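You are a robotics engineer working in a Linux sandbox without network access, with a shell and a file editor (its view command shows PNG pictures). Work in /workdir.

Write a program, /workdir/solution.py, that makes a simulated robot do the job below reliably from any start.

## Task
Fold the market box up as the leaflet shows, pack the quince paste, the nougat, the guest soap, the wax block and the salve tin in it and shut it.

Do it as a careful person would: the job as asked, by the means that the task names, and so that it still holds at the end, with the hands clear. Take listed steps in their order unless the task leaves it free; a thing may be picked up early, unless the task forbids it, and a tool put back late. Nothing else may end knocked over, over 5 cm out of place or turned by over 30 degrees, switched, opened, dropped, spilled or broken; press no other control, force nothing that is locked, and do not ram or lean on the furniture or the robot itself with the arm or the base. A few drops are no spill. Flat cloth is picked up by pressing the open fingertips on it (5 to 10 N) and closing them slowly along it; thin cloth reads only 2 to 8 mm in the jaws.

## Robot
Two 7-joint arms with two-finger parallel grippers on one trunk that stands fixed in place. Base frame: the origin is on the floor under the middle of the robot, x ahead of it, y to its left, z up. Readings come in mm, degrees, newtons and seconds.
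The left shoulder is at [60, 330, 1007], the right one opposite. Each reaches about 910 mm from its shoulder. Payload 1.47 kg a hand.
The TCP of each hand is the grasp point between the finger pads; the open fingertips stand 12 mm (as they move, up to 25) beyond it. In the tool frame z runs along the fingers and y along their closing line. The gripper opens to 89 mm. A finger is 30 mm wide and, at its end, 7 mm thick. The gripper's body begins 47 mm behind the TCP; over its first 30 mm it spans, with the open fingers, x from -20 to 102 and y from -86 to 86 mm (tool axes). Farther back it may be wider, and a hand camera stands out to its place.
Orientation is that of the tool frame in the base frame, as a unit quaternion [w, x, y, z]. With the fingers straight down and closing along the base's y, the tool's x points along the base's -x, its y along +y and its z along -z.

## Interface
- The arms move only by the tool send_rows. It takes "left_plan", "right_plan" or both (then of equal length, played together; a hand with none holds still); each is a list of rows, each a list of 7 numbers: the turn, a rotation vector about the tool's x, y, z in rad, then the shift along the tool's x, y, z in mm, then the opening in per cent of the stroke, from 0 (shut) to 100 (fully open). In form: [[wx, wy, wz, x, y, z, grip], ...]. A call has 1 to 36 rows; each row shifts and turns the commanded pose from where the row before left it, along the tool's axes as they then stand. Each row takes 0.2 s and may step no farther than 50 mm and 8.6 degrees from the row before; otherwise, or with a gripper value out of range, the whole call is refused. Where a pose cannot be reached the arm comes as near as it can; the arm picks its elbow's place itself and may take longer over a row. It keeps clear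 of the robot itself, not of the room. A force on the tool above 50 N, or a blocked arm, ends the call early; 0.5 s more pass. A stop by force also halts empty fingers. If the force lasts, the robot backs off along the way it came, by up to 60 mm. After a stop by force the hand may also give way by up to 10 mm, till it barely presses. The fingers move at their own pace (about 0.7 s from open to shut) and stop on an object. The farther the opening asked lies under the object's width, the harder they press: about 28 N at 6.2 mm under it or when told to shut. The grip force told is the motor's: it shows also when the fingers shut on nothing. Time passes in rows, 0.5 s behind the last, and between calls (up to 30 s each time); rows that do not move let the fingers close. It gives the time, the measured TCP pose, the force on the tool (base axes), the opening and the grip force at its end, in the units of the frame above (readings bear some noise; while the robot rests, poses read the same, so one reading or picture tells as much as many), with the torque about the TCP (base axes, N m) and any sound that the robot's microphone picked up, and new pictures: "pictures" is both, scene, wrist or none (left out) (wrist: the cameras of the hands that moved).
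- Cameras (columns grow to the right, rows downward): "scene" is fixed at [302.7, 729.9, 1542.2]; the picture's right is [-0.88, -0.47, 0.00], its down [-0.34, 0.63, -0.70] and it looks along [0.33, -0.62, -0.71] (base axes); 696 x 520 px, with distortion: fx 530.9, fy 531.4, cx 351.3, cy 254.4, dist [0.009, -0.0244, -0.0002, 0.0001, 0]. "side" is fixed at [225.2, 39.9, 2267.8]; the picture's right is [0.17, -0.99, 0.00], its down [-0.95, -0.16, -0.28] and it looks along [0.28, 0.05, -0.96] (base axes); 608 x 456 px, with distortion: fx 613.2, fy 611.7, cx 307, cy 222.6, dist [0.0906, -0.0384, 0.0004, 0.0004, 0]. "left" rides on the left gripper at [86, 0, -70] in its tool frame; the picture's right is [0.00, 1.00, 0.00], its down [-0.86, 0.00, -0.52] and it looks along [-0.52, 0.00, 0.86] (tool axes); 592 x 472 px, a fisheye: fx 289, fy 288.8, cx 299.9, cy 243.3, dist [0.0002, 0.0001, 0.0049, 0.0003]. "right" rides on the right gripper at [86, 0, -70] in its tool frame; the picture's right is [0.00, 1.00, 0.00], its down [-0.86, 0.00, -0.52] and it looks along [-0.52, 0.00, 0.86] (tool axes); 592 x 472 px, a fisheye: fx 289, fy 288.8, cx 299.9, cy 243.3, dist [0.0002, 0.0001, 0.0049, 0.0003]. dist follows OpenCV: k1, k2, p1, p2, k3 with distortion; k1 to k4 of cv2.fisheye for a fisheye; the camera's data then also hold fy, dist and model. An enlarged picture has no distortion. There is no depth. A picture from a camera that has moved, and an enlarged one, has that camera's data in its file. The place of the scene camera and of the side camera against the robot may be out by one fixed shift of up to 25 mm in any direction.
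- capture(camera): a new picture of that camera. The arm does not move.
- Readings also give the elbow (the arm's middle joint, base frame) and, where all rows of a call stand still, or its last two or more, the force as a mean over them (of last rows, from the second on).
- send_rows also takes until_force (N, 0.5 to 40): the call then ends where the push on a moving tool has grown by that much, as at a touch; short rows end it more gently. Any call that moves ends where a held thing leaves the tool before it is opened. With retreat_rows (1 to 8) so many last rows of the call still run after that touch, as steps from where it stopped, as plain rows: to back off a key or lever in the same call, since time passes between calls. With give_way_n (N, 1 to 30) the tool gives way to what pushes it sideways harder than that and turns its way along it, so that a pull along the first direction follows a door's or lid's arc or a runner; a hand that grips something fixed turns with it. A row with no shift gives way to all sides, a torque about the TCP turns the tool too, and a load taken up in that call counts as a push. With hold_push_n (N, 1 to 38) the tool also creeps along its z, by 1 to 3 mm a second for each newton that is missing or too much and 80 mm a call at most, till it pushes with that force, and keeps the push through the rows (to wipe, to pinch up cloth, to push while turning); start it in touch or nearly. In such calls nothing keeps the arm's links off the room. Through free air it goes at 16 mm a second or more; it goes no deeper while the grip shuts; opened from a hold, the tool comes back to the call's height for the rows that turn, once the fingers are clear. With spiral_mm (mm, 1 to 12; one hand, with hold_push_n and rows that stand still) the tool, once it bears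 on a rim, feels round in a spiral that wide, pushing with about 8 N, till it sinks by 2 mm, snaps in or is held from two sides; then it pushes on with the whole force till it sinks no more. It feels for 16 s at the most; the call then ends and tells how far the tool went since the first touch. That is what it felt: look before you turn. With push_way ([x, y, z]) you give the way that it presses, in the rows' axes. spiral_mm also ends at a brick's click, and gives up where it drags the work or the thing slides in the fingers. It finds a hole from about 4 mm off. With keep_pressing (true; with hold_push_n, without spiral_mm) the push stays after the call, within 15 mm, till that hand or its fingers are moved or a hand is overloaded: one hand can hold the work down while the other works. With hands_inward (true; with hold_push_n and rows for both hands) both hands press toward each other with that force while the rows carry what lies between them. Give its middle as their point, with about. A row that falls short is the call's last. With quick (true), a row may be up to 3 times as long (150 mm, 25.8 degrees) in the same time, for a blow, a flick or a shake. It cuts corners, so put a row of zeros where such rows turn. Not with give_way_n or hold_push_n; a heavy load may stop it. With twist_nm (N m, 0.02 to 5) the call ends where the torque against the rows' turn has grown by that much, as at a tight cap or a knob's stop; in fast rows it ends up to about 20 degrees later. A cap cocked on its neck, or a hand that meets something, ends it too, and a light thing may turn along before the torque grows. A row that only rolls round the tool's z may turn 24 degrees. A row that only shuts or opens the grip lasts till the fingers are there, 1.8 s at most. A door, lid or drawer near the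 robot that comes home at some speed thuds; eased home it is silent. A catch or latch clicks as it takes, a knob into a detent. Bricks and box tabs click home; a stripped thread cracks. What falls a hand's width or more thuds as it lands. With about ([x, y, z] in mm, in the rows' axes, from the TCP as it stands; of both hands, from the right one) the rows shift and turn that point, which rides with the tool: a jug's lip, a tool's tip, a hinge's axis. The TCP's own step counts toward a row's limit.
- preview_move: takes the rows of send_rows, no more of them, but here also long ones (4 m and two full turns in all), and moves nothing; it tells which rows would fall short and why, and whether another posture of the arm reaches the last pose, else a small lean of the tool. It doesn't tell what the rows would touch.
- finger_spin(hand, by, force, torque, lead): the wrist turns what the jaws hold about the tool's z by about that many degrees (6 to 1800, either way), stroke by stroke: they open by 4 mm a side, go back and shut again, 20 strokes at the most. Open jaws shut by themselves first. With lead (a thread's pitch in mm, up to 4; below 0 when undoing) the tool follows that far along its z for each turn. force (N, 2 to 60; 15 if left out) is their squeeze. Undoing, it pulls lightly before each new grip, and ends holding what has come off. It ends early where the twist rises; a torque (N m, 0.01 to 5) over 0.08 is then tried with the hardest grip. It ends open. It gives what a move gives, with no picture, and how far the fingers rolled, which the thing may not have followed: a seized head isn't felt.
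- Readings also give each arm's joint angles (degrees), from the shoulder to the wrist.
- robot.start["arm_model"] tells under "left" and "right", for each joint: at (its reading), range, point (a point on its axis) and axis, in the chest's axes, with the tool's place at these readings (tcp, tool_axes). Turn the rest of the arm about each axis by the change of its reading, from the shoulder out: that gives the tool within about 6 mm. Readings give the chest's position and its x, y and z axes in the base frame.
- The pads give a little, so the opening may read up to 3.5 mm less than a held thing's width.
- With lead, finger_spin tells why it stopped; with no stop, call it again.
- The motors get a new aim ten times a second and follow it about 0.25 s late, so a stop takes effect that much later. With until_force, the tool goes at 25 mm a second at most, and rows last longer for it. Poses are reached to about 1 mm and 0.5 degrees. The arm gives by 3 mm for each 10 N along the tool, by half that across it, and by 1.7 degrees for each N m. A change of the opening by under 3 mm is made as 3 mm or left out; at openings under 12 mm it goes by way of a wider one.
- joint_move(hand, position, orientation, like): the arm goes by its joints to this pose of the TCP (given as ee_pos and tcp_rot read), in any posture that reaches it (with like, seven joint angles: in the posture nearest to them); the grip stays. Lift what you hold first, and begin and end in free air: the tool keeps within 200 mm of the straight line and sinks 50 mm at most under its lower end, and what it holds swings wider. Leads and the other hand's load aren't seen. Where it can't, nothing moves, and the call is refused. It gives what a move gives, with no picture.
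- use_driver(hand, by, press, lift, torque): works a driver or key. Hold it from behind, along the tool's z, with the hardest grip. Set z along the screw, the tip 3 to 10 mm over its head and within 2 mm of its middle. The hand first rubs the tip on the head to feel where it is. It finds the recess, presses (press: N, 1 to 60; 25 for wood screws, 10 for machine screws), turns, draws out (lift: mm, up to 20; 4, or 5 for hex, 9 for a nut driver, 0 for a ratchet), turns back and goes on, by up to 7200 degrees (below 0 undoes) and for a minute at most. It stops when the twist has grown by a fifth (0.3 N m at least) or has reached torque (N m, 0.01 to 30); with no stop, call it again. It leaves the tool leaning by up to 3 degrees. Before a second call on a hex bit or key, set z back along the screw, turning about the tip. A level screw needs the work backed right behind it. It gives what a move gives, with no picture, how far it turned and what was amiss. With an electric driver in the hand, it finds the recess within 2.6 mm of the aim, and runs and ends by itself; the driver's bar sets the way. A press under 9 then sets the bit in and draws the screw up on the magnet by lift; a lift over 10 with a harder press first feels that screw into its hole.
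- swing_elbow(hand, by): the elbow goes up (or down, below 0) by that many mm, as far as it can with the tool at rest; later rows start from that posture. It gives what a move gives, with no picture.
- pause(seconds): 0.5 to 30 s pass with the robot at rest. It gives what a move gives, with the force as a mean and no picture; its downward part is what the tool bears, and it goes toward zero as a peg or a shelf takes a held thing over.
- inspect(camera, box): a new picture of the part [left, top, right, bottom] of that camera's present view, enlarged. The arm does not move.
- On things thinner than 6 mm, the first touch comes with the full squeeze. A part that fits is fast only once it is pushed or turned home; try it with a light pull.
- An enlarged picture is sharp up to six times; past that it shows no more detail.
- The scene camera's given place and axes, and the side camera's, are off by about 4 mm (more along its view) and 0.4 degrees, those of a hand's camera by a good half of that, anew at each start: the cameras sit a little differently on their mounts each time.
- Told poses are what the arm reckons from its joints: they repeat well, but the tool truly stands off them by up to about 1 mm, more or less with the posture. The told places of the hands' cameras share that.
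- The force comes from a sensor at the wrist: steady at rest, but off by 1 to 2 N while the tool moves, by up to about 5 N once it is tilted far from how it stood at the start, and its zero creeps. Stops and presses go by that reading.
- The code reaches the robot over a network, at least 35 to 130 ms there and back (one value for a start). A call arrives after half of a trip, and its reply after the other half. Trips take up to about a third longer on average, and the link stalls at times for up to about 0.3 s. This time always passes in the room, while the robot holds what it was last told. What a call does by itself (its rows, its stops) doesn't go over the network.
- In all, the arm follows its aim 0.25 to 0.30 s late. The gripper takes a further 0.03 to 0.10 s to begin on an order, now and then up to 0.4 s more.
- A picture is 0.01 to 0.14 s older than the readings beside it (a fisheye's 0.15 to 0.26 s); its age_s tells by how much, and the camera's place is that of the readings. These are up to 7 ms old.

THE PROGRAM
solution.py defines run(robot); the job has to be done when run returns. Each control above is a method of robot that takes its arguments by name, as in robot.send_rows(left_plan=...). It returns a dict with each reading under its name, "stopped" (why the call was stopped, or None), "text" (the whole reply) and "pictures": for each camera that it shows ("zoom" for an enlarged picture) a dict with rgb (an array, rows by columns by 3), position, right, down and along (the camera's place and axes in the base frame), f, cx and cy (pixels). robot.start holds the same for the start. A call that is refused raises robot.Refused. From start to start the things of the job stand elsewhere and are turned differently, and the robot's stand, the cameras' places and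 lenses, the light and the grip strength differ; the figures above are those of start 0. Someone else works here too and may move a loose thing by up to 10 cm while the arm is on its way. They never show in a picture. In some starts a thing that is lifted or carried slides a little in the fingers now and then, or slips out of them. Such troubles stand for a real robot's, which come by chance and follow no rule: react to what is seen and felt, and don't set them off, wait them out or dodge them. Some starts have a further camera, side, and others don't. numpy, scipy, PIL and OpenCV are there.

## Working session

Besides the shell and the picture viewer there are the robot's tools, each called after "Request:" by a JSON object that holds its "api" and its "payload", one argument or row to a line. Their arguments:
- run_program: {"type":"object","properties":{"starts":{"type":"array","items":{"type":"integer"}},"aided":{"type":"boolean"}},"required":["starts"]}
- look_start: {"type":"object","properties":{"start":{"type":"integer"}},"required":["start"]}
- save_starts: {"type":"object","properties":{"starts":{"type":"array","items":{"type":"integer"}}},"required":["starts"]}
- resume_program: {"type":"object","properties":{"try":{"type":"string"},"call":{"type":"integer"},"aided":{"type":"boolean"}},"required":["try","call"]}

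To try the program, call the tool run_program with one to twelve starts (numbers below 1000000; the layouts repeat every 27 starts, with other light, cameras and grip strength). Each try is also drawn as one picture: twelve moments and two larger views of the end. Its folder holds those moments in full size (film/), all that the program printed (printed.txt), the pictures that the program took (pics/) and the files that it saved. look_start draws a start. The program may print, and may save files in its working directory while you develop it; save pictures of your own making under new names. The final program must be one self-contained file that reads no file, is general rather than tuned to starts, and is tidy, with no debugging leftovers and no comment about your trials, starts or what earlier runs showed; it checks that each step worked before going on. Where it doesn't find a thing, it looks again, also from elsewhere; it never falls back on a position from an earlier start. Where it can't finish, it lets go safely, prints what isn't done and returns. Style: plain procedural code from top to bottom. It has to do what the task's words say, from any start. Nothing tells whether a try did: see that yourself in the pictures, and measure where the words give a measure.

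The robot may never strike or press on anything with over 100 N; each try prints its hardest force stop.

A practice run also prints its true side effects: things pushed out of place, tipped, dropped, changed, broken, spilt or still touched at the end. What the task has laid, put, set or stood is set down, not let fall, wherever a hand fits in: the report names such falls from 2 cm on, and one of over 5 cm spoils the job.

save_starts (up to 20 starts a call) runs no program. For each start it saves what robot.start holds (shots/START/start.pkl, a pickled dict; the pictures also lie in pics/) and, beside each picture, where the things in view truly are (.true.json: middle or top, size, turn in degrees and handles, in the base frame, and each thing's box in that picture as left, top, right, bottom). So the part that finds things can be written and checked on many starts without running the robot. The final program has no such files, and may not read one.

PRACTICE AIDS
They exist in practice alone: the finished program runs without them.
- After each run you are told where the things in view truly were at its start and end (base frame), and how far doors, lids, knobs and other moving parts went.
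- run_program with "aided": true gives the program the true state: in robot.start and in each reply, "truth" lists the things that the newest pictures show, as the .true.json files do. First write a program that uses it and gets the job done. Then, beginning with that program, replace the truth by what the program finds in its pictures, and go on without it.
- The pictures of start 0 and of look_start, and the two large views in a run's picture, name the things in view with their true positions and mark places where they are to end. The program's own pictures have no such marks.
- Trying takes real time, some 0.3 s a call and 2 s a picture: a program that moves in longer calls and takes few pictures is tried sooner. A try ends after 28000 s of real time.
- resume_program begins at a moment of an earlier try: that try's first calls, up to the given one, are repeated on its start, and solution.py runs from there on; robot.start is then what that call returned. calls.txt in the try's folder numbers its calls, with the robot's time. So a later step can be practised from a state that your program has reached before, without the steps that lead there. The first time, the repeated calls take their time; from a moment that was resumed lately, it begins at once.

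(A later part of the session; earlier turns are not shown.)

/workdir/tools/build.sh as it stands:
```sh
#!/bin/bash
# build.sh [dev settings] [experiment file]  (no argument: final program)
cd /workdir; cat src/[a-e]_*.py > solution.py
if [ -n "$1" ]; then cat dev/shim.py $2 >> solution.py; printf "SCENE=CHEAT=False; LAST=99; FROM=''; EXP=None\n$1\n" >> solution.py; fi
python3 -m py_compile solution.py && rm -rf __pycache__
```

```bash
cd /workdir && cat src/d_goods.py
```

```text
# ---------------------------------------------------------------- surveying

def survey_views():
    """Views of the whole table, from two places for each hand."""
    views = []
    for left, right, height in ((450, -400, 390), (190, -130, 360)):
        z = S['table'] + height
        fly(left=[raised('left', 150), (vec(600, left, z), down(90), OPEN)],
            right=[raised('right', 150), (vec(600, right, z), down(-90), OPEN)], speed=2.5)
        unwind(*HANDS)
        views += look(*HANDS)
    return views


def close_views():
    """Views of the table from lower down, stop by stop along it."""
    for x, y in ((520, 330), (700, 300), (600, 480), (600, 170)):
        fly(left=[raised('left', 150), tip_at((x, y, S['table'] + 280), down(0), OPEN)],
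            right=[raised('right', 150), tip_at((x, 40 - y, S['table'] + 280), down(0), OPEN)])
        yield look(*HANDS)


def find_anywhere(views, names):
    S['goods'].update(find_goods(views, names, grid(330, 1000, -600, 700, 2, HEIGHT)))


def search_goods(names):
    """Look all over the table for goods whose places are not known."""
    for views in close_views():
        find_anywhere(views, [name for name in names if name not in S['goods']])
        if all(name in S['goods'] for name in names):
            return
    raise Stuck('not found: ' + ', '.join(name for name in names if name not in S['goods']))


def survey():
    views = survey_views()
    more = close_views()
    while find_blank(views) < .7 or find_edge(views) < .12:
        views += next(more, None) or give_up("the blank or the table's edge is not to be seen")
    S['table doubt'] = 2
    S['goods'] = {}
    find_anywhere(views, GOODS)
    if len(S['goods']) < len(GOODS):
        search_goods(GOODS)
    map_table(views)


# ---------------------------------------------------------------- handling the goods

GRIP_HEIGHT = 7


def radius(name):
    return np.linalg.norm(GOODS[name]['outline'], axis=1).max()


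def off_good(name, points):
    """How far points lie beside a good on the table."""
    return outside_silhouette(name, points[..., :2].reshape(-1, 2), S['goods'][name],
                              vec(*S['goods'][name][:2] + .01, 1e6)).reshape(points.shape[:-1])


def off_tray(points):
    """How far points lie beside the folded box and its open lid."""
    local = L(points)
    return np.max([abs(local[..., 0]) - 88, -72 - local[..., 1], local[..., 1] - 270], 0)


def in_tray(place):
    x, y, _ = L((*place[:2], 0))
    return 'back' in S['angles'] and abs(x) < 80 and abs(y) < 62


def arm_strain(hand, tips, R):
    """How far a fingertip place is out of the arm's reach, or asks for too straight a wrist."""
    d = tips - 270 * R[..., 2] - SHOULDER[hand]
    length = np.linalg.norm(d, axis=-1, keepdims=True)
    dip = np.arccos(np.clip((length ** 2 + 427 ** 2 - 297 ** 2) / (2 * 427 * length), -1, 1))
    forearm = unit(d) * np.cos(dip) - unit((0, 0, 1) - unit(d) * unit(d)[..., 2:]) * np.sin(dip)
    bend = np.degrees(np.arccos(np.clip((forearm * R[..., 2]).sum(-1), -1, 1)))
    return np.maximum(length[..., 0] - 708, 0) + 4 * np.maximum(31 - bend, 0) + np.maximum(280 - length[..., 0], 0)


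def grip_rotation(a, tilt):
    return lean(a + 180, tilt) @ down(a)


def grip_point(place, tilt):
    floor = 1.8 * in_tray(place)
    return vec(*place[:2], S['table'] + floor + max(GRIP_HEIGHT, 3.5 + tip_drop(grip_rotation(0, tilt))))


def hand_crowding(name, tips, R, opening):
    """How much the fingers would meet other goods or the tray's walls, and the hand anything tall."""
    corners = [(x, s * (opening / 2 + y), 0) for x in (-16, 0, 16) for y in (0, 10) for s in (-1, 1)]
    fingers = tips[..., None, :] + corners @ R.T
    body = tips[..., None, :] + [(x, y, -100) for x, y in ((110, 0), (-57, 0), (0, 86), (0, -86))] @ R.T
    clear = np.min([np.full(tips.shape[:-1], 99.)]
                   + [off_good(n, fingers).min(-1) for n in S['goods'] if n != name], 0)
    tall = room(body).min(-1)
    if in_tray(S['goods'][name]) and tips.ndim == 1:
        clear = min(clear, ((84, 63) - abs(L(fingers)[:, :2])).min() + 3)
    elif 'back' in S['angles']:
        tall = np.minimum(tall, off_tray(body).min(-1) + 20)
    return 8 * np.maximum(4 - clear, 0) + .5 * np.maximum(15 - tall, 0)


def best_grip(name, packing):
    """The best way to grip a good where it lies: (cost, hand, bearing, tilt, width, opening)."""
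    good, place = GOODS[name], S['goods'][name]
    hand = HANDS[int(place[1] < 0)]
    choices = []
    for closing, width in good['grips'][:1 if packing else None]:
        for a in place[2] + closing + 90 + np.arange(0, 360, good['repeat']):
            twist = abs(wrap(a - outward(hand, place)))
            for tilt in (0,) if packing else (0, 10, 18, 25, 31, 37, 43):
                p, R = grip_point(place, tilt), grip_rotation(a, tilt)
                for spare in (24, 12):
                    opening = min(width + spare, OPEN)
                    cost = (10 * arm_strain(hand, p, R) + hand_crowding(name, p, R, opening)
                            + .02 * twist + 2 * max(twist - 110, 0) + .15 * tilt + .2 * (24 + width - opening))
                    choices.append((cost, hand, a, tilt, width, opening))
    return min(choices)


def can_pack(name):
    return best_grip(name, True)[0] < 30


def recheck(views, names):
    """Bring the places of goods up to date where the views show them. Gives the names of those not seen."""
    missing = []
    for name in names:
        x, y, _ = S['goods'][name]
        seen = find_goods(views, [name], grid(x - 140, x + 140, y - 140, y + 140, 1.25, HEIGHT))
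        S['goods'].update(seen)
        missing += [name] * (not seen)
    return missing


def find_again(name):
    del S['goods'][name]
    search_goods([name])
    fly(*map(parked, HANDS))


def take(name, packing):
    """Grip a good on the table. Gives (hand, bearing, tilt, width), or None where it has to be tried afresh."""
    _, hand, a, tilt, width, opening = best_grip(name, packing)
    place, R = S['goods'][name], grip_rotation(a, tilt)
    p = grip_point(place, tilt)
    back = .2 * unit((SHOULDER[hand] - p) * (1, 1, 0)) + (0, 0, 1)
    low = 70 if in_tray(place) else 45
    ways = {hand: [raised(hand, 150), tip_at(p + 143 * back, R, opening), tip_at(p + low * back, R, opening)]}
    if abs(L(pose(other(hand))[0])[0]) < 200 and 'back' in S['angles']:
        ways[other(hand)] = parked(other(hand))
    fly(**ways)
    if recheck(look(hand), [name]):
        find_again(name)
        return None
    seen = S['goods'][name]
    turned = wrap(seen[2] - place[2], GOODS[name]['repeat'])
    if np.linalg.norm(seen[:2] - place[:2]) > 15 or abs(turned) > 15:
        return None
    a += turned
    p, R = grip_point(seen, tilt), grip_rotation(a, tilt)
    go(**{hand: [tip_at(p + (0, 0, z), R, opening) for z in (low - 10, 19)]}, holding=True)
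    go(**{hand: tip_at(p, R, opening)}, step=7, until_force=5)
    if pose(hand)[0][2] < tip_at(p, R, opening)[0][2] + 4:
        go(**{hand: tip_at(p, R, width)[:2] + (width + 9,)})
        go(**{hand: here(hand, gap=0)}, rest=1, holding=True)
        if -4 < gap_of(hand) - width < 8:
            return hand, a, tilt, gap_of(hand)
    go(**{hand: here(hand, gap=opening)}, rest=2)
    go(**{hand: raised(hand, 75)})
    return None


def still_held(hand, width):
    return abs(gap_of(hand) - width) < 3.5


def lost(name, hand):
    """After a slip: open the hand, and look for the good under it."""
    p = pose(hand)[0]
    S['goods'][name] = vec(p[0], p[1], 0)
    go(**{hand: [raised(hand, 40)[:2] + (60,), raised(hand, 130)[:2] + (OPEN,)]})
    if recheck(look(hand), [name]):
        find_again(name)


def set_down(hand, aim, width):
    """Lower a held good till it bears, and give how far over the aim that was."""
    go(**{hand: (aim[0] - (0, 0, 3), aim[1], 0)}, step=5, until_force=3, holding=True)
    return pose(hand)[0][2] - aim[0][2]


def free_spot(name, hand, tilt, width, in_the_way):
    """Where to put a good so that it is near enough to pack and out of the way: (fingertip place, bearing)."""
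    start = grip_point(S['goods'][name], tilt)
    spots = grid(380, 860, -560, 640, 12, start[2] - S['table']).reshape(-1, 3)
    spots = spots[(spots[:, 0] > edge_x(spots[:, 1]) + 55) & (room(spots) > 55)]
    distance = np.linalg.norm((spots - SHOULDER[hand])[:, :2], axis=1)
    cost = (.2 * np.linalg.norm(spots - start, axis=1) + 1.5 * np.maximum(distance - 650, 0)
            + 4 * np.maximum(in_the_way(spots) + radius(name) + 15, 0)
            + 2 * np.maximum(95 - room(spots), 0) + 50 * ((spots[:, 1] < 0) != (hand == 'right')))
    for n in S['goods'].keys() - {name}:
        cost += 5 * np.maximum(radius(name) + 32 - off_good(n, spots), 0)
    if not in_tray(start):
        for s in (.25, .5, .75):
            between = start + (spots - start) * s
            cost += 5 * np.maximum(min(55, room(start)) - room(between), 0)
            if 'back' in S['angles']:
                cost += 5 * np.maximum(min(70, off_tray(start)) - off_tray(between), 0)
    choices = []
    for i in np.argsort(cost)[:600]:
        a = outward(hand, spots[i])
        choices.append((cost[i] + 10 * arm_strain(hand, spots[i], grip_rotation(a, tilt)), i, a))
    _, i, a = min(choices)
    return spots[i], a


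def shift_good(name, in_the_way):
    """Move a good to a better place on the table, or part of the way there."""
    from_tray = in_tray(S['goods'][name])
    grip = take(name, False)
    if grip is None:
        return
    hand, a, tilt, width = grip
    place = S['goods'][name]
    spot, b = free_spot(name, hand, tilt, width, in_the_way)
    way = np.linspace(grip_point(place, tilt), spot, 12)
    crossing = any(off_good(n, way).min() < radius(n) + 30 for n in S['goods'] if n != name)
    lift = vec(0, 0, 62 if from_tray else 27 if crossing else 9)
    p, R, _ = tip_at(spot, grip_rotation(b, tilt), width)
    fly(**{hand: [here(hand, lift), (p + lift, R, 0), (p + (0, 0, 6), R, 0)]}, speed=1, holding=True)
    if not still_held(hand, width):
        return lost(name, hand)
    set_down(hand, (p, R), width)
    S['goods'][name] = vec(*spot[:2], place[2] + b - a)
    go(**{hand: here(hand, gap=min(width + 14, OPEN))}, rest=1)
    go(**{hand: raised(hand, 60)})
    if recheck(look(hand), [name]):
        find_again(name)


def pack_good(name):
    """One try at taking a good from the table into its place in the box."""
    grip = take(name, True)
    if grip is None:
        return
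    hand, a, _, width = grip
    place, slot = S['goods'][name], vec(*GOODS[name]['slot'], GRIP_HEIGHT + 1.8)
    toward = outward(hand, W(slot))
    b = toward + wrap(S['box'][2] - toward, 180)

    def at(p):
        return tip_at(W(p), down(b), width)[:2] + (0,)

    side = np.sign(L((*place[:2], 0))[0])
    gate = vec(side * 145, slot[1], GRIP_HEIGHT)
    way = np.linspace(grip_point(place, 0), W(gate), 12)
    crossing = any(off_good(n, way).min() < radius(n) + 30 for n in S['goods'] if n != name and not in_tray(S['goods'][n]))
    lift = vec(0, 0, 27 if crossing else 12)
    over = vec(0, 0, 58)
    fly(**{hand: [here(hand, lift), at(gate + lift), at(gate + over + (0, 0, 2)), at(slot + over)]},
        speed=1, holding=True)
    if not still_held(hand, width):
        return lost(name, hand)
    if not locate(look(hand)):
        overview(other(hand))
    for inward in (0, 9, 18):
        slot[0] = GOODS[name]['slot'][0] - inward * np.sign(slot[0])
        go(**{hand: at(slot + over)}, holding=True)
        if not still_held(hand, width) or set_down(hand, at(slot), width) < 30:
            break
        go(**{hand: here(hand, (0, 0, 8))}, holding=True)
    else:
        raise Stuck('the %s does not go down into the box' % name)
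    if not still_held(hand, width):
        return lost(name, hand)
    go(**{hand: here(hand, gap=width + 5)}, rest=1)
    go(**{hand: raised(hand, 110)})
    S['goods'][name] = vec(*W(slot)[:2], place[2] + b - a)
    recheck(look(hand), [name])


def pack_goods():
    def near_box(points):
        return 75 - off_tray(points)

    for _ in range(3):
        for name in GOODS:
            for _ in range(10):
                if in_tray(S['goods'][name]):
                    break
                if can_pack(name):
                    pack_good(name)
                else:
                    shift_good(name, near_box)
            else:
                raise Stuck('the %s could not be packed' % name)
        fly(left=parked('left'), right=[raised('right', 130), tip((-5, 0, 130), down(0), OPEN)])
        missing = recheck(look('right'), GOODS)
        if missing:
            missing = recheck(overview(*HANDS), missing)
        for name in missing:
            find_again(name)
        if all(map(in_tray, S['goods'].values())):
            return
    raise Stuck('the goods do not stay in the box')


# ---------------------------------------------------------------- bringing the blank to the table's edge

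# Where a fingertip sits in a notch of the blank and the way out of it; the notches that the two hands can use together.
NOTCHES = {'back': (vec(123, 132.6, 0), vec(13, 5, 0)), 'front': (vec(101, -137.3, 0), vec(7, -7, 0))}
PAIRS = [((first, s), (second, -s)) for first, second in (('back', 'back'), ('back', 'front'), ('front', 'back'))
         for s in (-1, 1)]
FIELD = np.stack(np.meshgrid(*[np.arange(-480, 481, 4.)] * 2, indexing='ij'), -1)


def distances(mask):
    return 4 * (cv2.distanceTransform((~mask).astype(np.uint8), cv2.DIST_L2, 5)
                - cv2.distanceTransform(mask.astype(np.uint8), cv2.DIST_L2, 5))


FROM_BLANK = distances(on_blank(FIELD) | np.any(
    [np.linalg.norm(abs(FIELD[..., :1]) * (1, 0) + FIELD * (0, 1) - p[:2], axis=-1) < 24 for p, _ in NOTCHES.values()], 0))
FROM_WORK = distances(np.any([(abs(FIELD[..., 0]) < x) & (FIELD[..., 1] < y)
                              for x, y in ((215, 10), (182, 225), (140, 300))], 0))


def placed(poses, points):
    """Points of the blank on the table, for many poses (x, y, yaw) at once."""
    c, s = cosd(poses[..., 2:]), sind(poses[..., 2:])
    x, y = np.asarray(points, float).T[:2]
    return np.stack([poses[..., :1] + c * x - s * y, poses[..., 1:2] + s * x + c * y], -1)


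def field_at(field, poses, points):
    """A distance field of the blank at points of the table, for many poses at once."""
    c, s = cosd(poses[..., 2:]), sind(poses[..., 2:])
    x, y = points[:, 0] - poses[..., :1], points[:, 1] - poses[..., 1:2]
    i, j = (np.clip(np.round((v + 480) / 4).astype(int), 0, 240) for v in (c * x + s * y, c * y - s * x))
    return field[i, j]


def track(corners, count=8):
    """Poses along the legs between corner poses; one more axis, for the legs."""
    s = np.linspace(0, 1, count + 1)[:, None]
    return corners[..., :-1, None, :] * (1 - s) + corners[..., 1:, None, :] * s


def excess(x):
    return np.maximum(x, 0)


def stretch(poses, pair):
    """For both hands: how far a notch is out of easy reach, and how much of a lean across the blank makes up for it."""
    arms = placed(poses, [NOTCHES[kind][0] * (s, 1, 1) for kind, s in pair]) - [SHOULDER[h][:2] for h in HANDS]
    sideways = placed(poses * (0, 0, 1), [(s, 0) for _, s in pair])
    return excess(np.linalg.norm(arms, axis=-1) - 690), excess((unit(arms) * sideways).sum(-1))


def pair_trouble(poses, pair):
    """What speaks against guiding the blank through each leg with the fingers in a pair of notches."""
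    tips = placed(poses, [NOTCHES[kind][0] * (s, 1, 1) for kind, s in pair])
    x, y = tips[..., 0], tips[..., 1]
    short, gain = stretch(poses, pair)
    trouble = (excess(short - 60 * gain ** 2 - 5) + .03 * short + excess(edge_x(y) - 45 - x)
               + excess(65 - room(tips))).max((-1, -2))
    trouble += excess(118 - y[..., 0] + y[..., 1]).max(-1)
    at_edge = abs(x - edge_x(y) + 5) < 22
    return trouble + (excess(np.diff(x, axis=-2) - .5) * (at_edge[..., 1:, :] | at_edge[..., :-1, :])).sum((-1, -2))


def in_the_way(corners, points):
    """How deep points lie in what the blank sweeps, or in the space that folding needs."""
    swept = field_at(FROM_BLANK, track(corners), points).min((-2, -3)) - 6
    return -np.minimum(swept, field_at(FROM_WORK, corners[..., -1, :], points))


def work_x(y):
    """The base lies so far onto the table that the front parts overhang, but the hands have room before the trunk."""
    return edge_x(y) + np.clip(425 - edge_x(y), 14, 33)


def rate_ways(corners):
    """The cost of ways for the blank, and the pair of notches for each of their legs."""
    poses = track(corners)
    middle = placed(poses, [(0, 55)])[..., 0, :]
    trouble = excess(edge_x(middle[..., 1]) + 45 - middle[..., 0]).max((1, 2))
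    trouble += excess(min(12, room(W(np.pad(RIM, ((0, 0), (0, 1))))).min()) - room(placed(poses, RIM[::6]))).max((1, 2, 3))
    goal = corners[:, -1]
    wings = placed(goal, [(-85, 195), (85, 195)]) - [SHOULDER[hand][:2] for hand in HANDS]
    trouble += excess(np.linalg.norm(wings, axis=-1) - 706).max(1)
    pairs = np.stack([pair_trouble(poses, pair) for pair in PAIRS], -1)
    choices = np.indices((len(PAIRS),) * 3 + (1,)).reshape(4, -1).T
    options = 20 * pairs[:, range(4), choices].sum(-1) + 50 * (np.diff(choices) != 0).sum(1)
    depth = in_the_way(corners, np.array(list(S['goods'].values()))) + [radius(name) for name in S['goods']]
    goods = (80 * (depth > 0) + .3 * np.clip(depth + 15, 0, 60)).sum(1)
    length = np.linalg.norm(np.diff(corners, axis=1) * (1, 1, 3), axis=-1).sum(1)
    cost = 20 * trouble + options.min(1) + goods + .1 * length + .2 * abs(goal[:, 1] - 40)
    return cost, choices[options.argmin(1)]


def plan_way():
    """A way for the blank to the table's edge, ending with a straight pull: its corner poses and pairs of notches."""
    random = np.random.default_rng(1)
    start = S['box'].copy()
    square = -90 - np.degrees(np.arctan(S['edge'][1]))
    start[2] = square + wrap(start[2] - square)

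    def ways(v):
        y = np.clip(v[:, 6], -10, 90)
        goal = np.column_stack([work_x(y), y, np.full(len(y), square)])
        straight = start + (goal + (22, 0, 0) - start)[:, None] * vec(0, 1, 2, 3)[:, None] / 3
        return np.hstack([straight + np.pad(v[:, :6].reshape(-1, 2, 3), ((0, 0), (1, 1), (0, 0))), goal[:, None]])

    spread = vec(60, 60, 25, 50, 50, 20, 40)
    tries = random.normal(size=(1500, 7)) * spread + (0, 0, 0, 0, 0, 0, 40)
    for scale in np.geomspace(.6, .06, 9):
        best = tries[np.argsort(rate_ways(ways(tries))[0])[:25]]
        tries = np.vstack([best, np.repeat(best, 16, 0) + random.normal(size=(400, 7)) * spread * scale])
    cost, pairs = rate_ways(ways(tries))
    i = cost.argmin()
    return ways(tries)[i], pairs[i]


def see_blank():
    """Whether the hands see the blank about where it should be; if not, it is looked for afresh."""
    views = look(*HANDS)
    if fit_box(views, PANELS, reaches=(20, 14, 8, 5, 3)) > .6:
        recheck(views, [name for name, place in S['goods'].items() if field_at(FROM_BLANK, S['box'], place[None]) < 110])
        return True
    if find_blank(survey_views()) < .7:
        raise Stuck('the blank is not to be seen')
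    return False


def guide_blank(corners, pair):
    """Set a shut fingertip in each of two opposite notches and slide the blank through the corner poses."""
    expected = S['box'].copy()
    seats = {}
    for hand, (kind, s) in zip(HANDS, pair):
        p, out = (v * (s, 1, 1) for v in NOTCHES[kind])
        twists = [max(abs(wrap(q[2] + flip - outward(hand, placed(q, [p])[0]))) for q in corners) for flip in (0, 180)]
        seats[hand] = p, out, 180 * np.argmin(twists)

    def at(hand, q, z, loose=0):
        p, out, a = seats[hand]
        short, gain = (v[HANDS.index(hand)] for v in stretch(q, pair))
        R = lean(q[2] + 90 + 90 * np.sign(p[0]), min(short / 4, 15 * gain)) @ down(q[2] + a)
        return tip_at((*placed(q, [p + loose * out])[0], S['table'] + z + 11.5 * abs(R[2, 0])), R)

    fly(**{h: [raised(h, 150), at(h, corners[0], 120, 1)] for h in HANDS})
    unwind(*HANDS)
    fly(**{h: at(h, corners[0], 30, 1) for h in HANDS})
    if not see_blank() or np.abs(S['box'] - expected).max() > 12:
        return
    corners = corners.copy()
    corners[0] += S['box'] - expected
    go(**{h: at(h, corners[0], 7, 1) for h in HANDS})
    touches = {}
    for hand in HANDS:
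        if go(**{hand: at(hand, corners[0], -6, 1)}, step=3, until_force=4)['stopped']:
            touches[hand] = S['table'] + pose(hand)[0][2] - at(hand, corners[0], 0, 1)[0][2]
    if touches:
        S['table'], S['table doubt'] = np.mean(list(touches.values())) + .4, .7
    level = {hand: touches.get(hand, S['table']) - S['table'] - 2 for hand in HANDS}
    poses = np.vstack([corners[:1], *track(corners, 6)[:, 1:]])
    go(**{h: [at(h, q, level[h]) for q in poses] for h in HANDS}, step=7, turn=2, rest=1)
    go(**{h: [at(h, corners[-1], z, .3) for z in (level[h] + 2, 70)] for h in HANDS})
    set_box(*corners[-1, :2], wrap(corners[-1, 2]))
    see_blank()


def at_work_place():
    x, y, yaw = S['box']
    return abs(x - work_x(y)) < 7 and -20 < y < 100 and abs(wrap(yaw + 90 + np.degrees(np.arctan(S['edge'][1])))) < 3.5


def bring_blank():
    for _ in range(16):
        if at_work_place():
            corners, pairs = np.array([S['box'], S['box']]), None
        else:
            corners, pairs = plan_way()
        blocking = [n for n, place in S['goods'].items() if in_the_way(corners, place[None])[0] + radius(n) > 0]
        if blocking:
            shift_good(blocking[0], lambda points: in_the_way(corners, points))
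        elif pairs is None:
            break
        else:
            legs = np.argmax(np.r_[pairs, -1] != pairs[0])
            guide_blank(corners[:legs + 1], PAIRS[pairs[0]])
    else:
        raise Stuck("the blank could not be brought to the table's edge")
    views = []
    for x, a in ((-60, 180), (-150, 0)):
        fly(left=[raised('left', 110), tip((x - 15, 30, 120), down(150 if a else 0), OPEN)],
            right=[raised('right', 110), tip((15 - x, 30, 120), down(30 if a else 180), OPEN)])
        views += look(*HANDS)
    if fit_box(views, PANELS, reaches=(5, 3, 2, 2), calibrate=True) < .65:
        raise Stuck('the blank is not where it was brought')
```

```bash
cd /workdir && cat src/e_fold.py
```

```text
# ---------------------------------------------------------------- folding the tray

def hand_on(side):
    return HANDS[side > 0]


def overhang(x=0):
    """The box frame's y at which the table ends, for the box frame's x."""
    p = W((x, 0, 0))
    return edge_x(p[1]) - p[0]


def ready(side):
    """The way to where a hand waits, over its side of the box."""
    return [raised(hand_on(side), 100), tip((side * 160, 0, 150), down(90))]


def hold_base(side):
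    hand = hand_on(side)
    R = lean(90 - 90 * side, 15) @ down(90 - 90 * side)
    fly(**{hand: [raised(hand, 90), tip((25 * side, 25, 80), R)], other(hand): ready(-side)})
    unwind(other(hand))
    go(**{hand: tip((25 * side, 25, tip_drop(R) + 4.8), R)})
    press_down(hand, 20)


def side_up(side):
    """Get under a side wall where it overhangs, and bend it well over so that it stays up."""
    hand, out = hand_on(side), 90 - 90 * side
    hold_base(-side)
    entry = min(-52, overhang(side * 135) - 19)

    def R(a):
        return lean(out, np.interp(a, [60, 150], [35, 5])) @ down(np.interp(a, [40, 110], [180 - out, 90]))

    def under(x, z):
        return tip(vec(side * x, entry, z) - R(0)[:, 0] * 14, R(0))

    def arc(a):
        along, normal = vec(side * cosd(a), 0, sind(a)), vec(side * sind(a), 0, -cosd(a))
        return touch(vec(side * 86.3, np.interp(a, [50, 110], [entry, 5]), 1) + 36 * along + normal, normal, R(a))

    fly(**{hand: under(175, 80)})
    go(**{hand: [under(150, -14), under(128, -14), under(126, -2), under(121, 10)]
          + [arc(a) for a in (*range(40, 144, 12), 144)]}, step=30, rest=1)
    go(**{hand: [arc(a) for a in (124, 104, 110)] + [tip((side * 115, 0, 80), R(150))]}, onward=True)
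    return bent(look(hand), hand + ' side', 70, 15)


def pinch_wall(hand, p, R, thickness, lean_out=0):
    """Grip a wall from above; its top may lean out along the box's x."""
    go(**{hand: [tip(np.add(p, (lean_out, 0, z)), R, 45) for z in (55, 15)] + [tip(p, R, 32)]}, step=25)
    go(**{hand: tip(p, R)}, rest=2)
    if abs(gap_of(hand) - thickness) > 1.5:
        raise Stuck('a wall of the box is not in the grip')


def hold_side(side):
    """Hold a side wall upright."""
    hand = hand_on(side)
    if not holds(hand):
        fly(**{hand: [raised(hand, 72), tip((side * 92, 25, 75), down(90), 45)]})
        pinch_wall(hand, (side * 86.3, 25, 14), down(90), 2.3, side * 6)
    S['angles'][hand + ' side'] = 90


def ear_in(side, end):
    """Sweep an ear round with one finger and pinch it against its side wall."""
    hand, R = hand_on(side), down(90)

    def sweep(x, y, z=11):
        return finger((side * x, end * y, z), (-side, 0, 0), R, 62)

    def pinch(gap, z=14, y=36):
        return tip((side * (87.5 - gap / 2), end * y, z), R, gap)

    hold_side(-side)
    let_go(hand)
    fly(**{hand: sweep(128, 104, 75)})
    go(**{hand: [sweep(128, 104, 25), sweep(109, 106, 24), sweep(100, 108), sweep(66, 100)]}, step=35)
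    go(**{hand: [sweep(53, 80), sweep(50, 55)] + [pinch(gap) for gap in (36, 26, 18, 12)]}, rest=1, onward=True)
    go(**{hand: [pinch(26), pinch(26, y=-12), pinch(26, 70, -12)]})
    return bent(look(hand), hand + (' back ear' if end > 0 else ' front ear'), 88, 20)


def fold_sides():
    for side in (-1, 1):
        persist('a side wall does not stay up', side_up, side)


def fold_ears():
    for side in (-1, 1):
        for end in (-1, 1):
            persist('an ear does not stay in', ear_in, side, end)


def flank_on(p, along, R, side, depth):
    """Where the fingertip is when the side of the shut fingers bears on a card's edge at p, depth from their end."""
    normal = unit(np.cross(R[:, 2], along))
    normal *= np.sign(normal @ side)
    d = R.T @ normal
    return p - normal - R @ (15.5 * np.tanh(4 * d[0]), 10 * np.tanh(2 * d[1]), -depth)


def scoop(a, aside=0):
    """The right fingers under the side edge of the front wall, which stands at the angle a."""
    late = np.interp(a, [45, 84], [0, 1])
    R = lean(-20 * late, 48 - 10 * late) @ down(70 * late)
    along = vec(0, -cosd(a), sind(a))
    p = vec(83 + aside, -70.7, .9) + np.interp(a, [10, 55, 80], [58, 85, 98]) * along
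    return tip(flank_on(p, along, R, vec(0, sind(a), cosd(a)), 34), R)


def roll(b):
    """One finger pushes the inner wall over by the angle b while the other comes to back the front wall."""
    skew = np.interp(b, [0, 40, 60, 68, 75, 90, 145], [20, 2, 12, 15, 30, 55, 90])
    across_jaws, normal = vec(cosd(skew), -sind(skew), 0), vec(0, cosd(b), -sind(b))
    spare = np.interp(b, [0, 38, 60, 68, 75, 90, 100, 110, 140], [30, 20, -2, -1, 5, 4, -1, -2, 0])
    r, rim = np.interp(b, [100, 150], [36, 46]), min(b, 90)
    p = vec(np.interp(b, [40, 70, 95, 145], [42, 34, 34, 52]),
            -70.7 + 5.7 * sind(rim) + r * sind(b), 51.3 + 5.7 * cosd(rim) + r * cosd(b))
    tilt = 20
    for _ in range(3):
        R = lean(-skew, tilt) @ down(90 - skew)
        d = R.T @ normal
        pusher = p - normal * (.9 + 11.5 * abs(d[0]) + 3.3 * abs(d[1]) + 4 * (np.hypot(d[0], d[2]) - d[2]))
        to_corner = vec(86.3, -71.3, 0) - pusher
        span = to_corner @ across_jaws + spare
        if b > 60:
            span -= max(0, to_corner @ (sind(skew), cosd(skew), 0) - 15.5) * cosd(skew) / sind(skew)
        tilt = np.clip(np.degrees(np.arctan2(pusher[2] - 34, span)), 0, 35)
    return finger(pusher, -across_jaws, R, np.clip(span / cosd(tilt) - 3.3, 8, 88))


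def front_over():
    """Raise the front wall, roll the inner wall over the ears and squeeze the two together."""
    hold_side(-1)
    fly(right=ready(1))
    unwind('right')
    fly(right=tip_at(W((150, -130, 70)), scoop(0)[1]))
    S['angles'].update(front=47, rim=45, inner=25)
    go(right=[scoop(-8, 55)] + [scoop(a) for a in (-8, 0, 15, 30)])
    go(right=[scoop(a) for a in (40, 50, 60, 68, 76, 84)], step=30, onward=True)
    go(right=roll(-6), step=15, onward=True)
    free = vec(*S['reply']['right_force'])
    for first, last in ((0, 37.5), (37.5, 60), (60, 82.5), (82.5, 105), (105, 120), (120, 150)):
        go(right=[roll(b) for b in np.arange(first + 7.5, last + 1, 7.5)], step=30, onward=True)
        if np.linalg.norm(S['reply']['right_force'] - free) > 14:
            go(right=here('right', (0, 0, 10), 80), rest=1)
            return False
    R = down(0)
    go(right=[tip((48, -71.8 + gap / 2, z), R, gap) for gap, z in ((25, 9), (22, 9), (19, 10), (16, 11.5), (13, 13))],
       onward=True)
    go(right=tip((48, -67.8, 14), R), rest=2, onward=True)
    thickness = gap_of('right')
    go(right=tip((48, -67.8, 14), R, 30), rest=1, onward=True)
    go(right=tip((48, -67.8, 90), R, 30), onward=True)
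    if not 6 < thickness < 10.5:
        return False
    S['angles'].update({'front': 90, 'rim': 85, 'inner': 95, 'left side': 90, 'right side': 90},
                       **{name: 90 for name in PANELS if 'ear' in name})
    return locate(look('right'))


def tabs_home():
    """Press on the front wall's rim till the inner wall's tabs are in their slots."""
    R = lean(-45, 12) @ down(0)
    hold_side(-1)
    fly(right=tip((40, -68, 80), R))
    go(right=tip((30, -68, 62), R), rest=1)
    reply = go(right=tip((30, -68, 44), R), step=4, until_force=15)
    go(right=tip((50, -75, 90), R))
    views = look('right')
    return locate(views) and 'click' in reply['text']


def fold_front():
    persist('the inner wall does not go down', front_over)
    persist("the inner wall's tabs do not click home", tabs_home)


# ---------------------------------------------------------------- folding the lid

def lid_edge(a, aside=0):
    """The right fingers under the edge of the lid's wing, with the back wall at the angle a."""
    R, along = lean(0, 42) @ down(180), vec(0, cosd(a), sind(a))
    p = flank_on(vec(125 + aside, 70.7, .9) + 125 * along, along, R, vec(0, -sind(a), cosd(a)), 22)
    return tip(p + R[:, 2] * max(0, 2.5 + tip_drop(R) - p[2]) / R[2, 2], R)


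def fork(a, bend, gap, x=54):
    """The right fingers round the flap from the side, with the back wall at the angle a."""
    along = vec(0, cosd(a + bend), sind(a + bend))
    return tip(vec(x, 70.7 + 183 * cosd(a), .9 + 183 * sind(a)) + 22 * along, frame((-1, 0, 0), along), gap)


TRAY_GRIP = vec(-86.3, 0, 24), down(-90)


def hold_tray():
    """Hold the tray by its left wall, with the right hand waiting beside the lid."""
    grip, R = TRAY_GRIP
    if not holds('left'):
        fly(left=tip(grip + (0, 0, 55), R, 45), right=[raised('right', 120), tip_at(W((180, 190, 70)), lid_edge(0)[1])])
        if not locate(look(*HANDS)):
            raise Stuck('the tray is not where it was folded')
        pinch_wall('left', grip, R, 2.3)


def slide_tray(*box):
    set_box(*box)
    go(left=tip(*TRAY_GRIP), step=15)


def back_up():
    """Tip the tray to get under the lid, and raise the lid with the back wall."""
    hold_tray()
    grip, R = TRAY_GRIP
    pivot = vec(0, max(-70.7, overhang()), 0)
    tipped = rot((1, 0, 0), np.degrees(44 / (195 - pivot[1])))
    go(left=tip(pivot + tipped @ (grip - pivot), tipped @ R), turn=4)
    go(right=[lid_edge(14, 40), lid_edge(14)], step=30)
    go(left=tip(grip - (0, 0, 1), R), turn=4)
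    go(right=[lid_edge(a) for a in range(20, 98, 11)], step=30)
    go(right=[lid_edge(a) for a in (80, 65, 50, 35, 25)], step=35)
    go(right=here('right', (45, 0, 30)))
    views = from_above('right')
    return bent(views, 'back', 31, 10) and locate(views, 'back')


def fold_back():
    let_go('left')
    persist('the back wall does not stay up', back_up)


def flap_in():
    """Take the flap between the right fingers and twist it over."""
    hold_tray()
    x, y, yaw = S['box']
    slide_tray(min(x, max(490, edge_x(y) - 32)), y, yaw)
    rest = S['angles']['back']
    fly(right=[tip_at(W((170, 190, 150)), lid_edge(0)[1]), fork(rest, 0, 50, 150)])
    go(right=[fork(rest, 0, 50), fork(34, 0, 20), fork(38, 0, 5)], rest=2)
    go(right=[fork(38, bend, 5) for bend in range(8, 100, 8)], short_ok=True)
    go(right=[fork(34, 70, 20), fork(rest, 50, 40), fork(rest, 50, 40, 150)])
    go(right=tip_at(W((170, 190, 150)), lid_edge(0)[1]))
    slide_tray(work_x(y), y, yaw)
    return bent(from_above('right'), 'flap', 45, 20)


def fold_flap():
    persist("the lid's flap does not stay in", flap_in)
    let_go('left')


def on_lid(a, side):
    """Two spread fingers, leaning to the given side, on the lid at the angle a."""
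    R = lean(90 - 90 * side, 24) @ down(90 - 90 * side)
    return finger((side * 22, 70.7 + 145 * cosd(a), 2 + 145 * sind(a) + tip_drop(R)), (0, 1, 0), R, 54)


def tray_down(side):
    """The tray tips up while the lid is held flat: press it back onto the table."""
    hand, R = hand_on(side), lean(90 - 90 * side, 18) @ down(90 - 90 * side)
    way = [raised(hand, 110), tip((side * 15, 30, 110), R)]
    for a in (40, 30, 20, 10, 3):
        along, normal = vec(0, -cosd(a), sind(a)), vec(0, sind(a), cosd(a))
        way.append(touch(vec(side * 15, 70.7, .9) + 65 * along + normal, normal, R))
    go(**{hand: way})


def wing_in(side):
    """With a fingertip under a wing, the other hand presses the lid flat; the wing is then laid over onto it."""
    hand, helper, out = hand_on(side), hand_on(-side), 90 - 90 * side

    def R(a):
        return lean(out, np.interp(a, [60, 150], [40, 14])) @ down(np.interp(a, [50, 120], [180 - out, 90]))

    def arc(a):
        along, normal = vec(side * cosd(a), 0, sind(a)), vec(side * sind(a), 0, -cosd(a))
        return touch(vec(side * 82, 195, 1) + 33 * along + normal, normal, R(a))

    fly(**{hand: [raised(hand, 130), tip((side * 170, 195, 130), R(0)), tip((side * 160, 195, 45), R(0))],
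           helper: [raised(helper, 130), on_lid(55, -side)]})
    go(**{hand: [tip((side * x, 195, 12), R(0)) for x in (152, 108)]})
    go(**{helper: [on_lid(a, -side) for a in np.linspace(40, 0, 7)]}, step=20)
    press_down(helper, 22)
    go(**{hand: [arc(a) for a in range(50, 171, 12)]}, step=30)
    go(**{hand: here(hand, (0, 0, -20))}, step=4, until_force=15)
    go(**{hand: [arc(a) for a in (160, 140, 120, 100)] + [tip((side * 120, 195, 90), R(150))]})
    go(**{helper: [raised(helper, 70), tip_at(W((-side * 170, 150, 130)), on_lid(0, -side)[1])]})
    tray_down(side)
    S['angles'].update({'back': 29, hand + ' wing': 92})
    return bent(overview(*HANDS), hand + ' wing', 92, 22)


def fold_wings():
    for side in (1, -1):
        persist('a wing of the lid does not stay in', wing_in, side)


# ---------------------------------------------------------------- moving and shutting the box

def carry_box(poses):
    """Slide the box through poses by its front wall."""
    R, p = down(0), vec(0, -67.8, 24.5)
    for _ in range(2):
        fly(right=[raised('right', 120), tip(p + (0, 0, 55), R, 45)], left=parked('left'))
        if locate(look('right')):
            break
        overview(*HANDS)
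    pinch_wall('right', p, R, 8.1)
    corners = np.array([S['box'], *poses])
    way = []
    for q in np.vstack(track(corners, 6)[:, 1:]):
        set_box(*q)
        way.append(tip(p, R))
    go(right=way, step=30, turn=6)
    go(right=tip(p, R, 30), rest=1)
    go(right=tip(p + (0, 0, 65), R, 30))
    if not locate(look('right')):
        overview(*HANDS)


def set_for_packing():
    y = S['box'][1]
    carry_box([(edge_x(y) + 85, y, -90)])


def behind(y, z, tilt, gap=0):
    """The left hand's upper fingertip at (y, z) behind the lid."""
    return finger((0, y, z), (0, -1, 1), lean(90, tilt) @ down(0), gap)


def on_top(a, s, off=3):
    """The point s from the hinge on the outside of the lid, which is open by the angle a."""
    return vec(70.7, 51.3) + s * vec(-cosd(a), sind(a)) + off * vec(sind(a), cosd(a))


def straddle(a, s, spare=0):
    """One left finger on the lid and the other behind the back wall."""
    upper = on_top(a, s, 2.5)
    d = vec(74.5 + spare, 25) - upper
    return behind(*upper, np.degrees(np.arctan2(-d[1], d[0])), np.linalg.norm(d) - 6.6)


def flank(y, z, tilt):
    """The narrow side of the right fingers facing the box's front at (y, z)."""
    R = lean(-90, tilt) @ down(-90)
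    return tip(vec(0, y, z) + R[:, 0] * 15.5, R, 40)


def lid_down():
    """Push the back wall up and the lid over, while the right fingers steady the box and then steer the flap in."""
    fly(right=[raised('right', 90), flank(-95, 90, 35)], left=[raised('left', 170), behind(290, 150, 60)])
    go(right=[flank(-85, 40, 35), flank(-72, 40, 35)], left=[behind(270, 75, 60), behind(210, 62, 60)])
    go(left=[behind(73.7 + 160 * cosd(a), 160 * sind(a), np.interp(a, [30, 88], [60, 52])) for a in range(30, 89, 8)]
       + [behind(76, 120, 52), behind(72, 80, 52), behind(*on_top(75, 28), 50), behind(*on_top(65, 28), 48),
          behind(*on_top(55, 30), 46, 10)])
    go(left=[behind(*on_top(47, 37), 46, 30), straddle(40, 45, 8), straddle(34, 50, 6), straddle(28, 55, 5)])
    go(left=straddle(22, 60, 5))
    go(right=[flank(-80, 38, 35), flank(-100, 38, 35), flank(-110, 75, 8)])
    S['angles'].update(back=90, lid=66)
    locate(look('right'), 'lid', 'flap')
    go(left=straddle(22, 60), right=[flank(-88, 75, 8), flank(-82, 68, 8), flank(-70, 61, 6), flank(-58, 58, 4)], step=10)
    go(left=[straddle(a, 60) for a in (17, 12, 9)],
       right=[flank(-58, 57, 4), flank(-58, 56, 4), flank(-60, 56, 4)], step=5)
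    go(right=[flank(-75, 58, 10), flank(-110, 80, 20)])
    go(left=[straddle(a, 60) for a in (4, 1, -1)], step=5)
    go(left=[here('left', (0, 15, 25)), here('left', (0, 60, 80))])
    S['angles'].update(back=89, flap=87)
    return bent(look(*HANDS), 'lid', 92, 7)


def shut_box():
    y = S['box'][1]
    carry_box([(edge_x(y) + 75, y, -70), (edge_x(0) + 90, 0, -35), (edge_x(-20) + 115, -20, 0)])
    persist('the lid does not stay shut', lid_down)


# ---------------------------------------------------------------- the job

STEPS = [('finding the things', survey),
         ("bringing the blank to the table's edge", bring_blank),
         ('folding up the side walls', fold_sides),
         ('folding in the ears', fold_ears),
         ('folding and locking the front wall', fold_front),
         ('folding up the back wall', fold_back),
         ("folding the lid's flap", fold_flap),
         ("folding the lid's wings", fold_wings),
         ('setting the box back on the table', set_for_packing),
         ('packing the goods', pack_goods),
         ('shutting the box', shut_box)]


def withdraw():
    """Let go of everything and lift the hands clear."""
    for hand in HANDS:
        try:
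            go(**{hand: here(hand, gap=min(gap_of(hand) + 14, OPEN))}, rest=2)
            fly(**{hand: parked(hand)}, speed=1)
        except (Stuck, S['robot'].Refused) as trouble:
            print('The %s hand could not be lifted clear: %s' % (hand, trouble))


def run(robot):
    S.clear()
    S.update({'robot': robot, 'reply': dict(robot.start), 'aim': {}, 'angles': {}, 'table': 740., 'table doubt': 15,
              'gap': {hand: robot.start[hand + '_finger_gap'] for hand in HANDS},
              'mount': {hand: np.zeros(6) for hand in HANDS}, 'box': np.zeros(3)})
    for i, (_, step) in enumerate(STEPS):
        try:
            step()
        except (Stuck, robot.Refused) as trouble:
            print('Stopped: %s. Not done: %s.' % (trouble, ', '.join(what for what, _ in STEPS[i:])))
            break
    else:
        print('The box is folded, packed and shut.')
    withdraw()
```

```bash
cd /workdir && tools/build.sh "SCENE=True" && tail -3 solution.py && cat tools/last.sh tools/lg.sh && ls runs | tail -12
```

```text
    print('wall %.0f sim %.0f' % (time.time() - _D['t0'], S['reply']['t']))
SCENE=CHEAT=False; LAST=99; FROM=''; EXP=None
SCENE=True
#!/bin/bash
# last.sh step [width] [n]: condensed log of the newest run(s)
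n=$(ls /workdir/runs | tail -1 | cut -c1-3)
for d in /workdir/runs/${n}_*; do echo "--- $(basename $d)"; /workdir/tools/lg.sh $(basename $d) $1 ${2:-200}; done
#!/bin/bash
# lg.sh run from-step [width]: the log from a step on, without tracebacks
awk -v s="STEP $2 " 'index($0,s){p=1} p' $(ls -d /workdir/runs/$1* | head -1)/log.txt | grep -v '^  File\|^    \|^Traceback\|^<run\|withdraw\|^Stopped' | sed 's/ F\[-\?[01],-\?[01],-\?[01]\]//g; s/ g0.0//g; s/ tilt0//; s/stopped in row/row/; s/stops so far: [0-9]*, the hardest at [0-9]* N//' | cut -c1-${3:-165}
048_start2
048_start20
048_start4
048_start9
049_start4
050_start13
051_start0
051_start13
051_start2
051_start20
051_start4
051_start9
```

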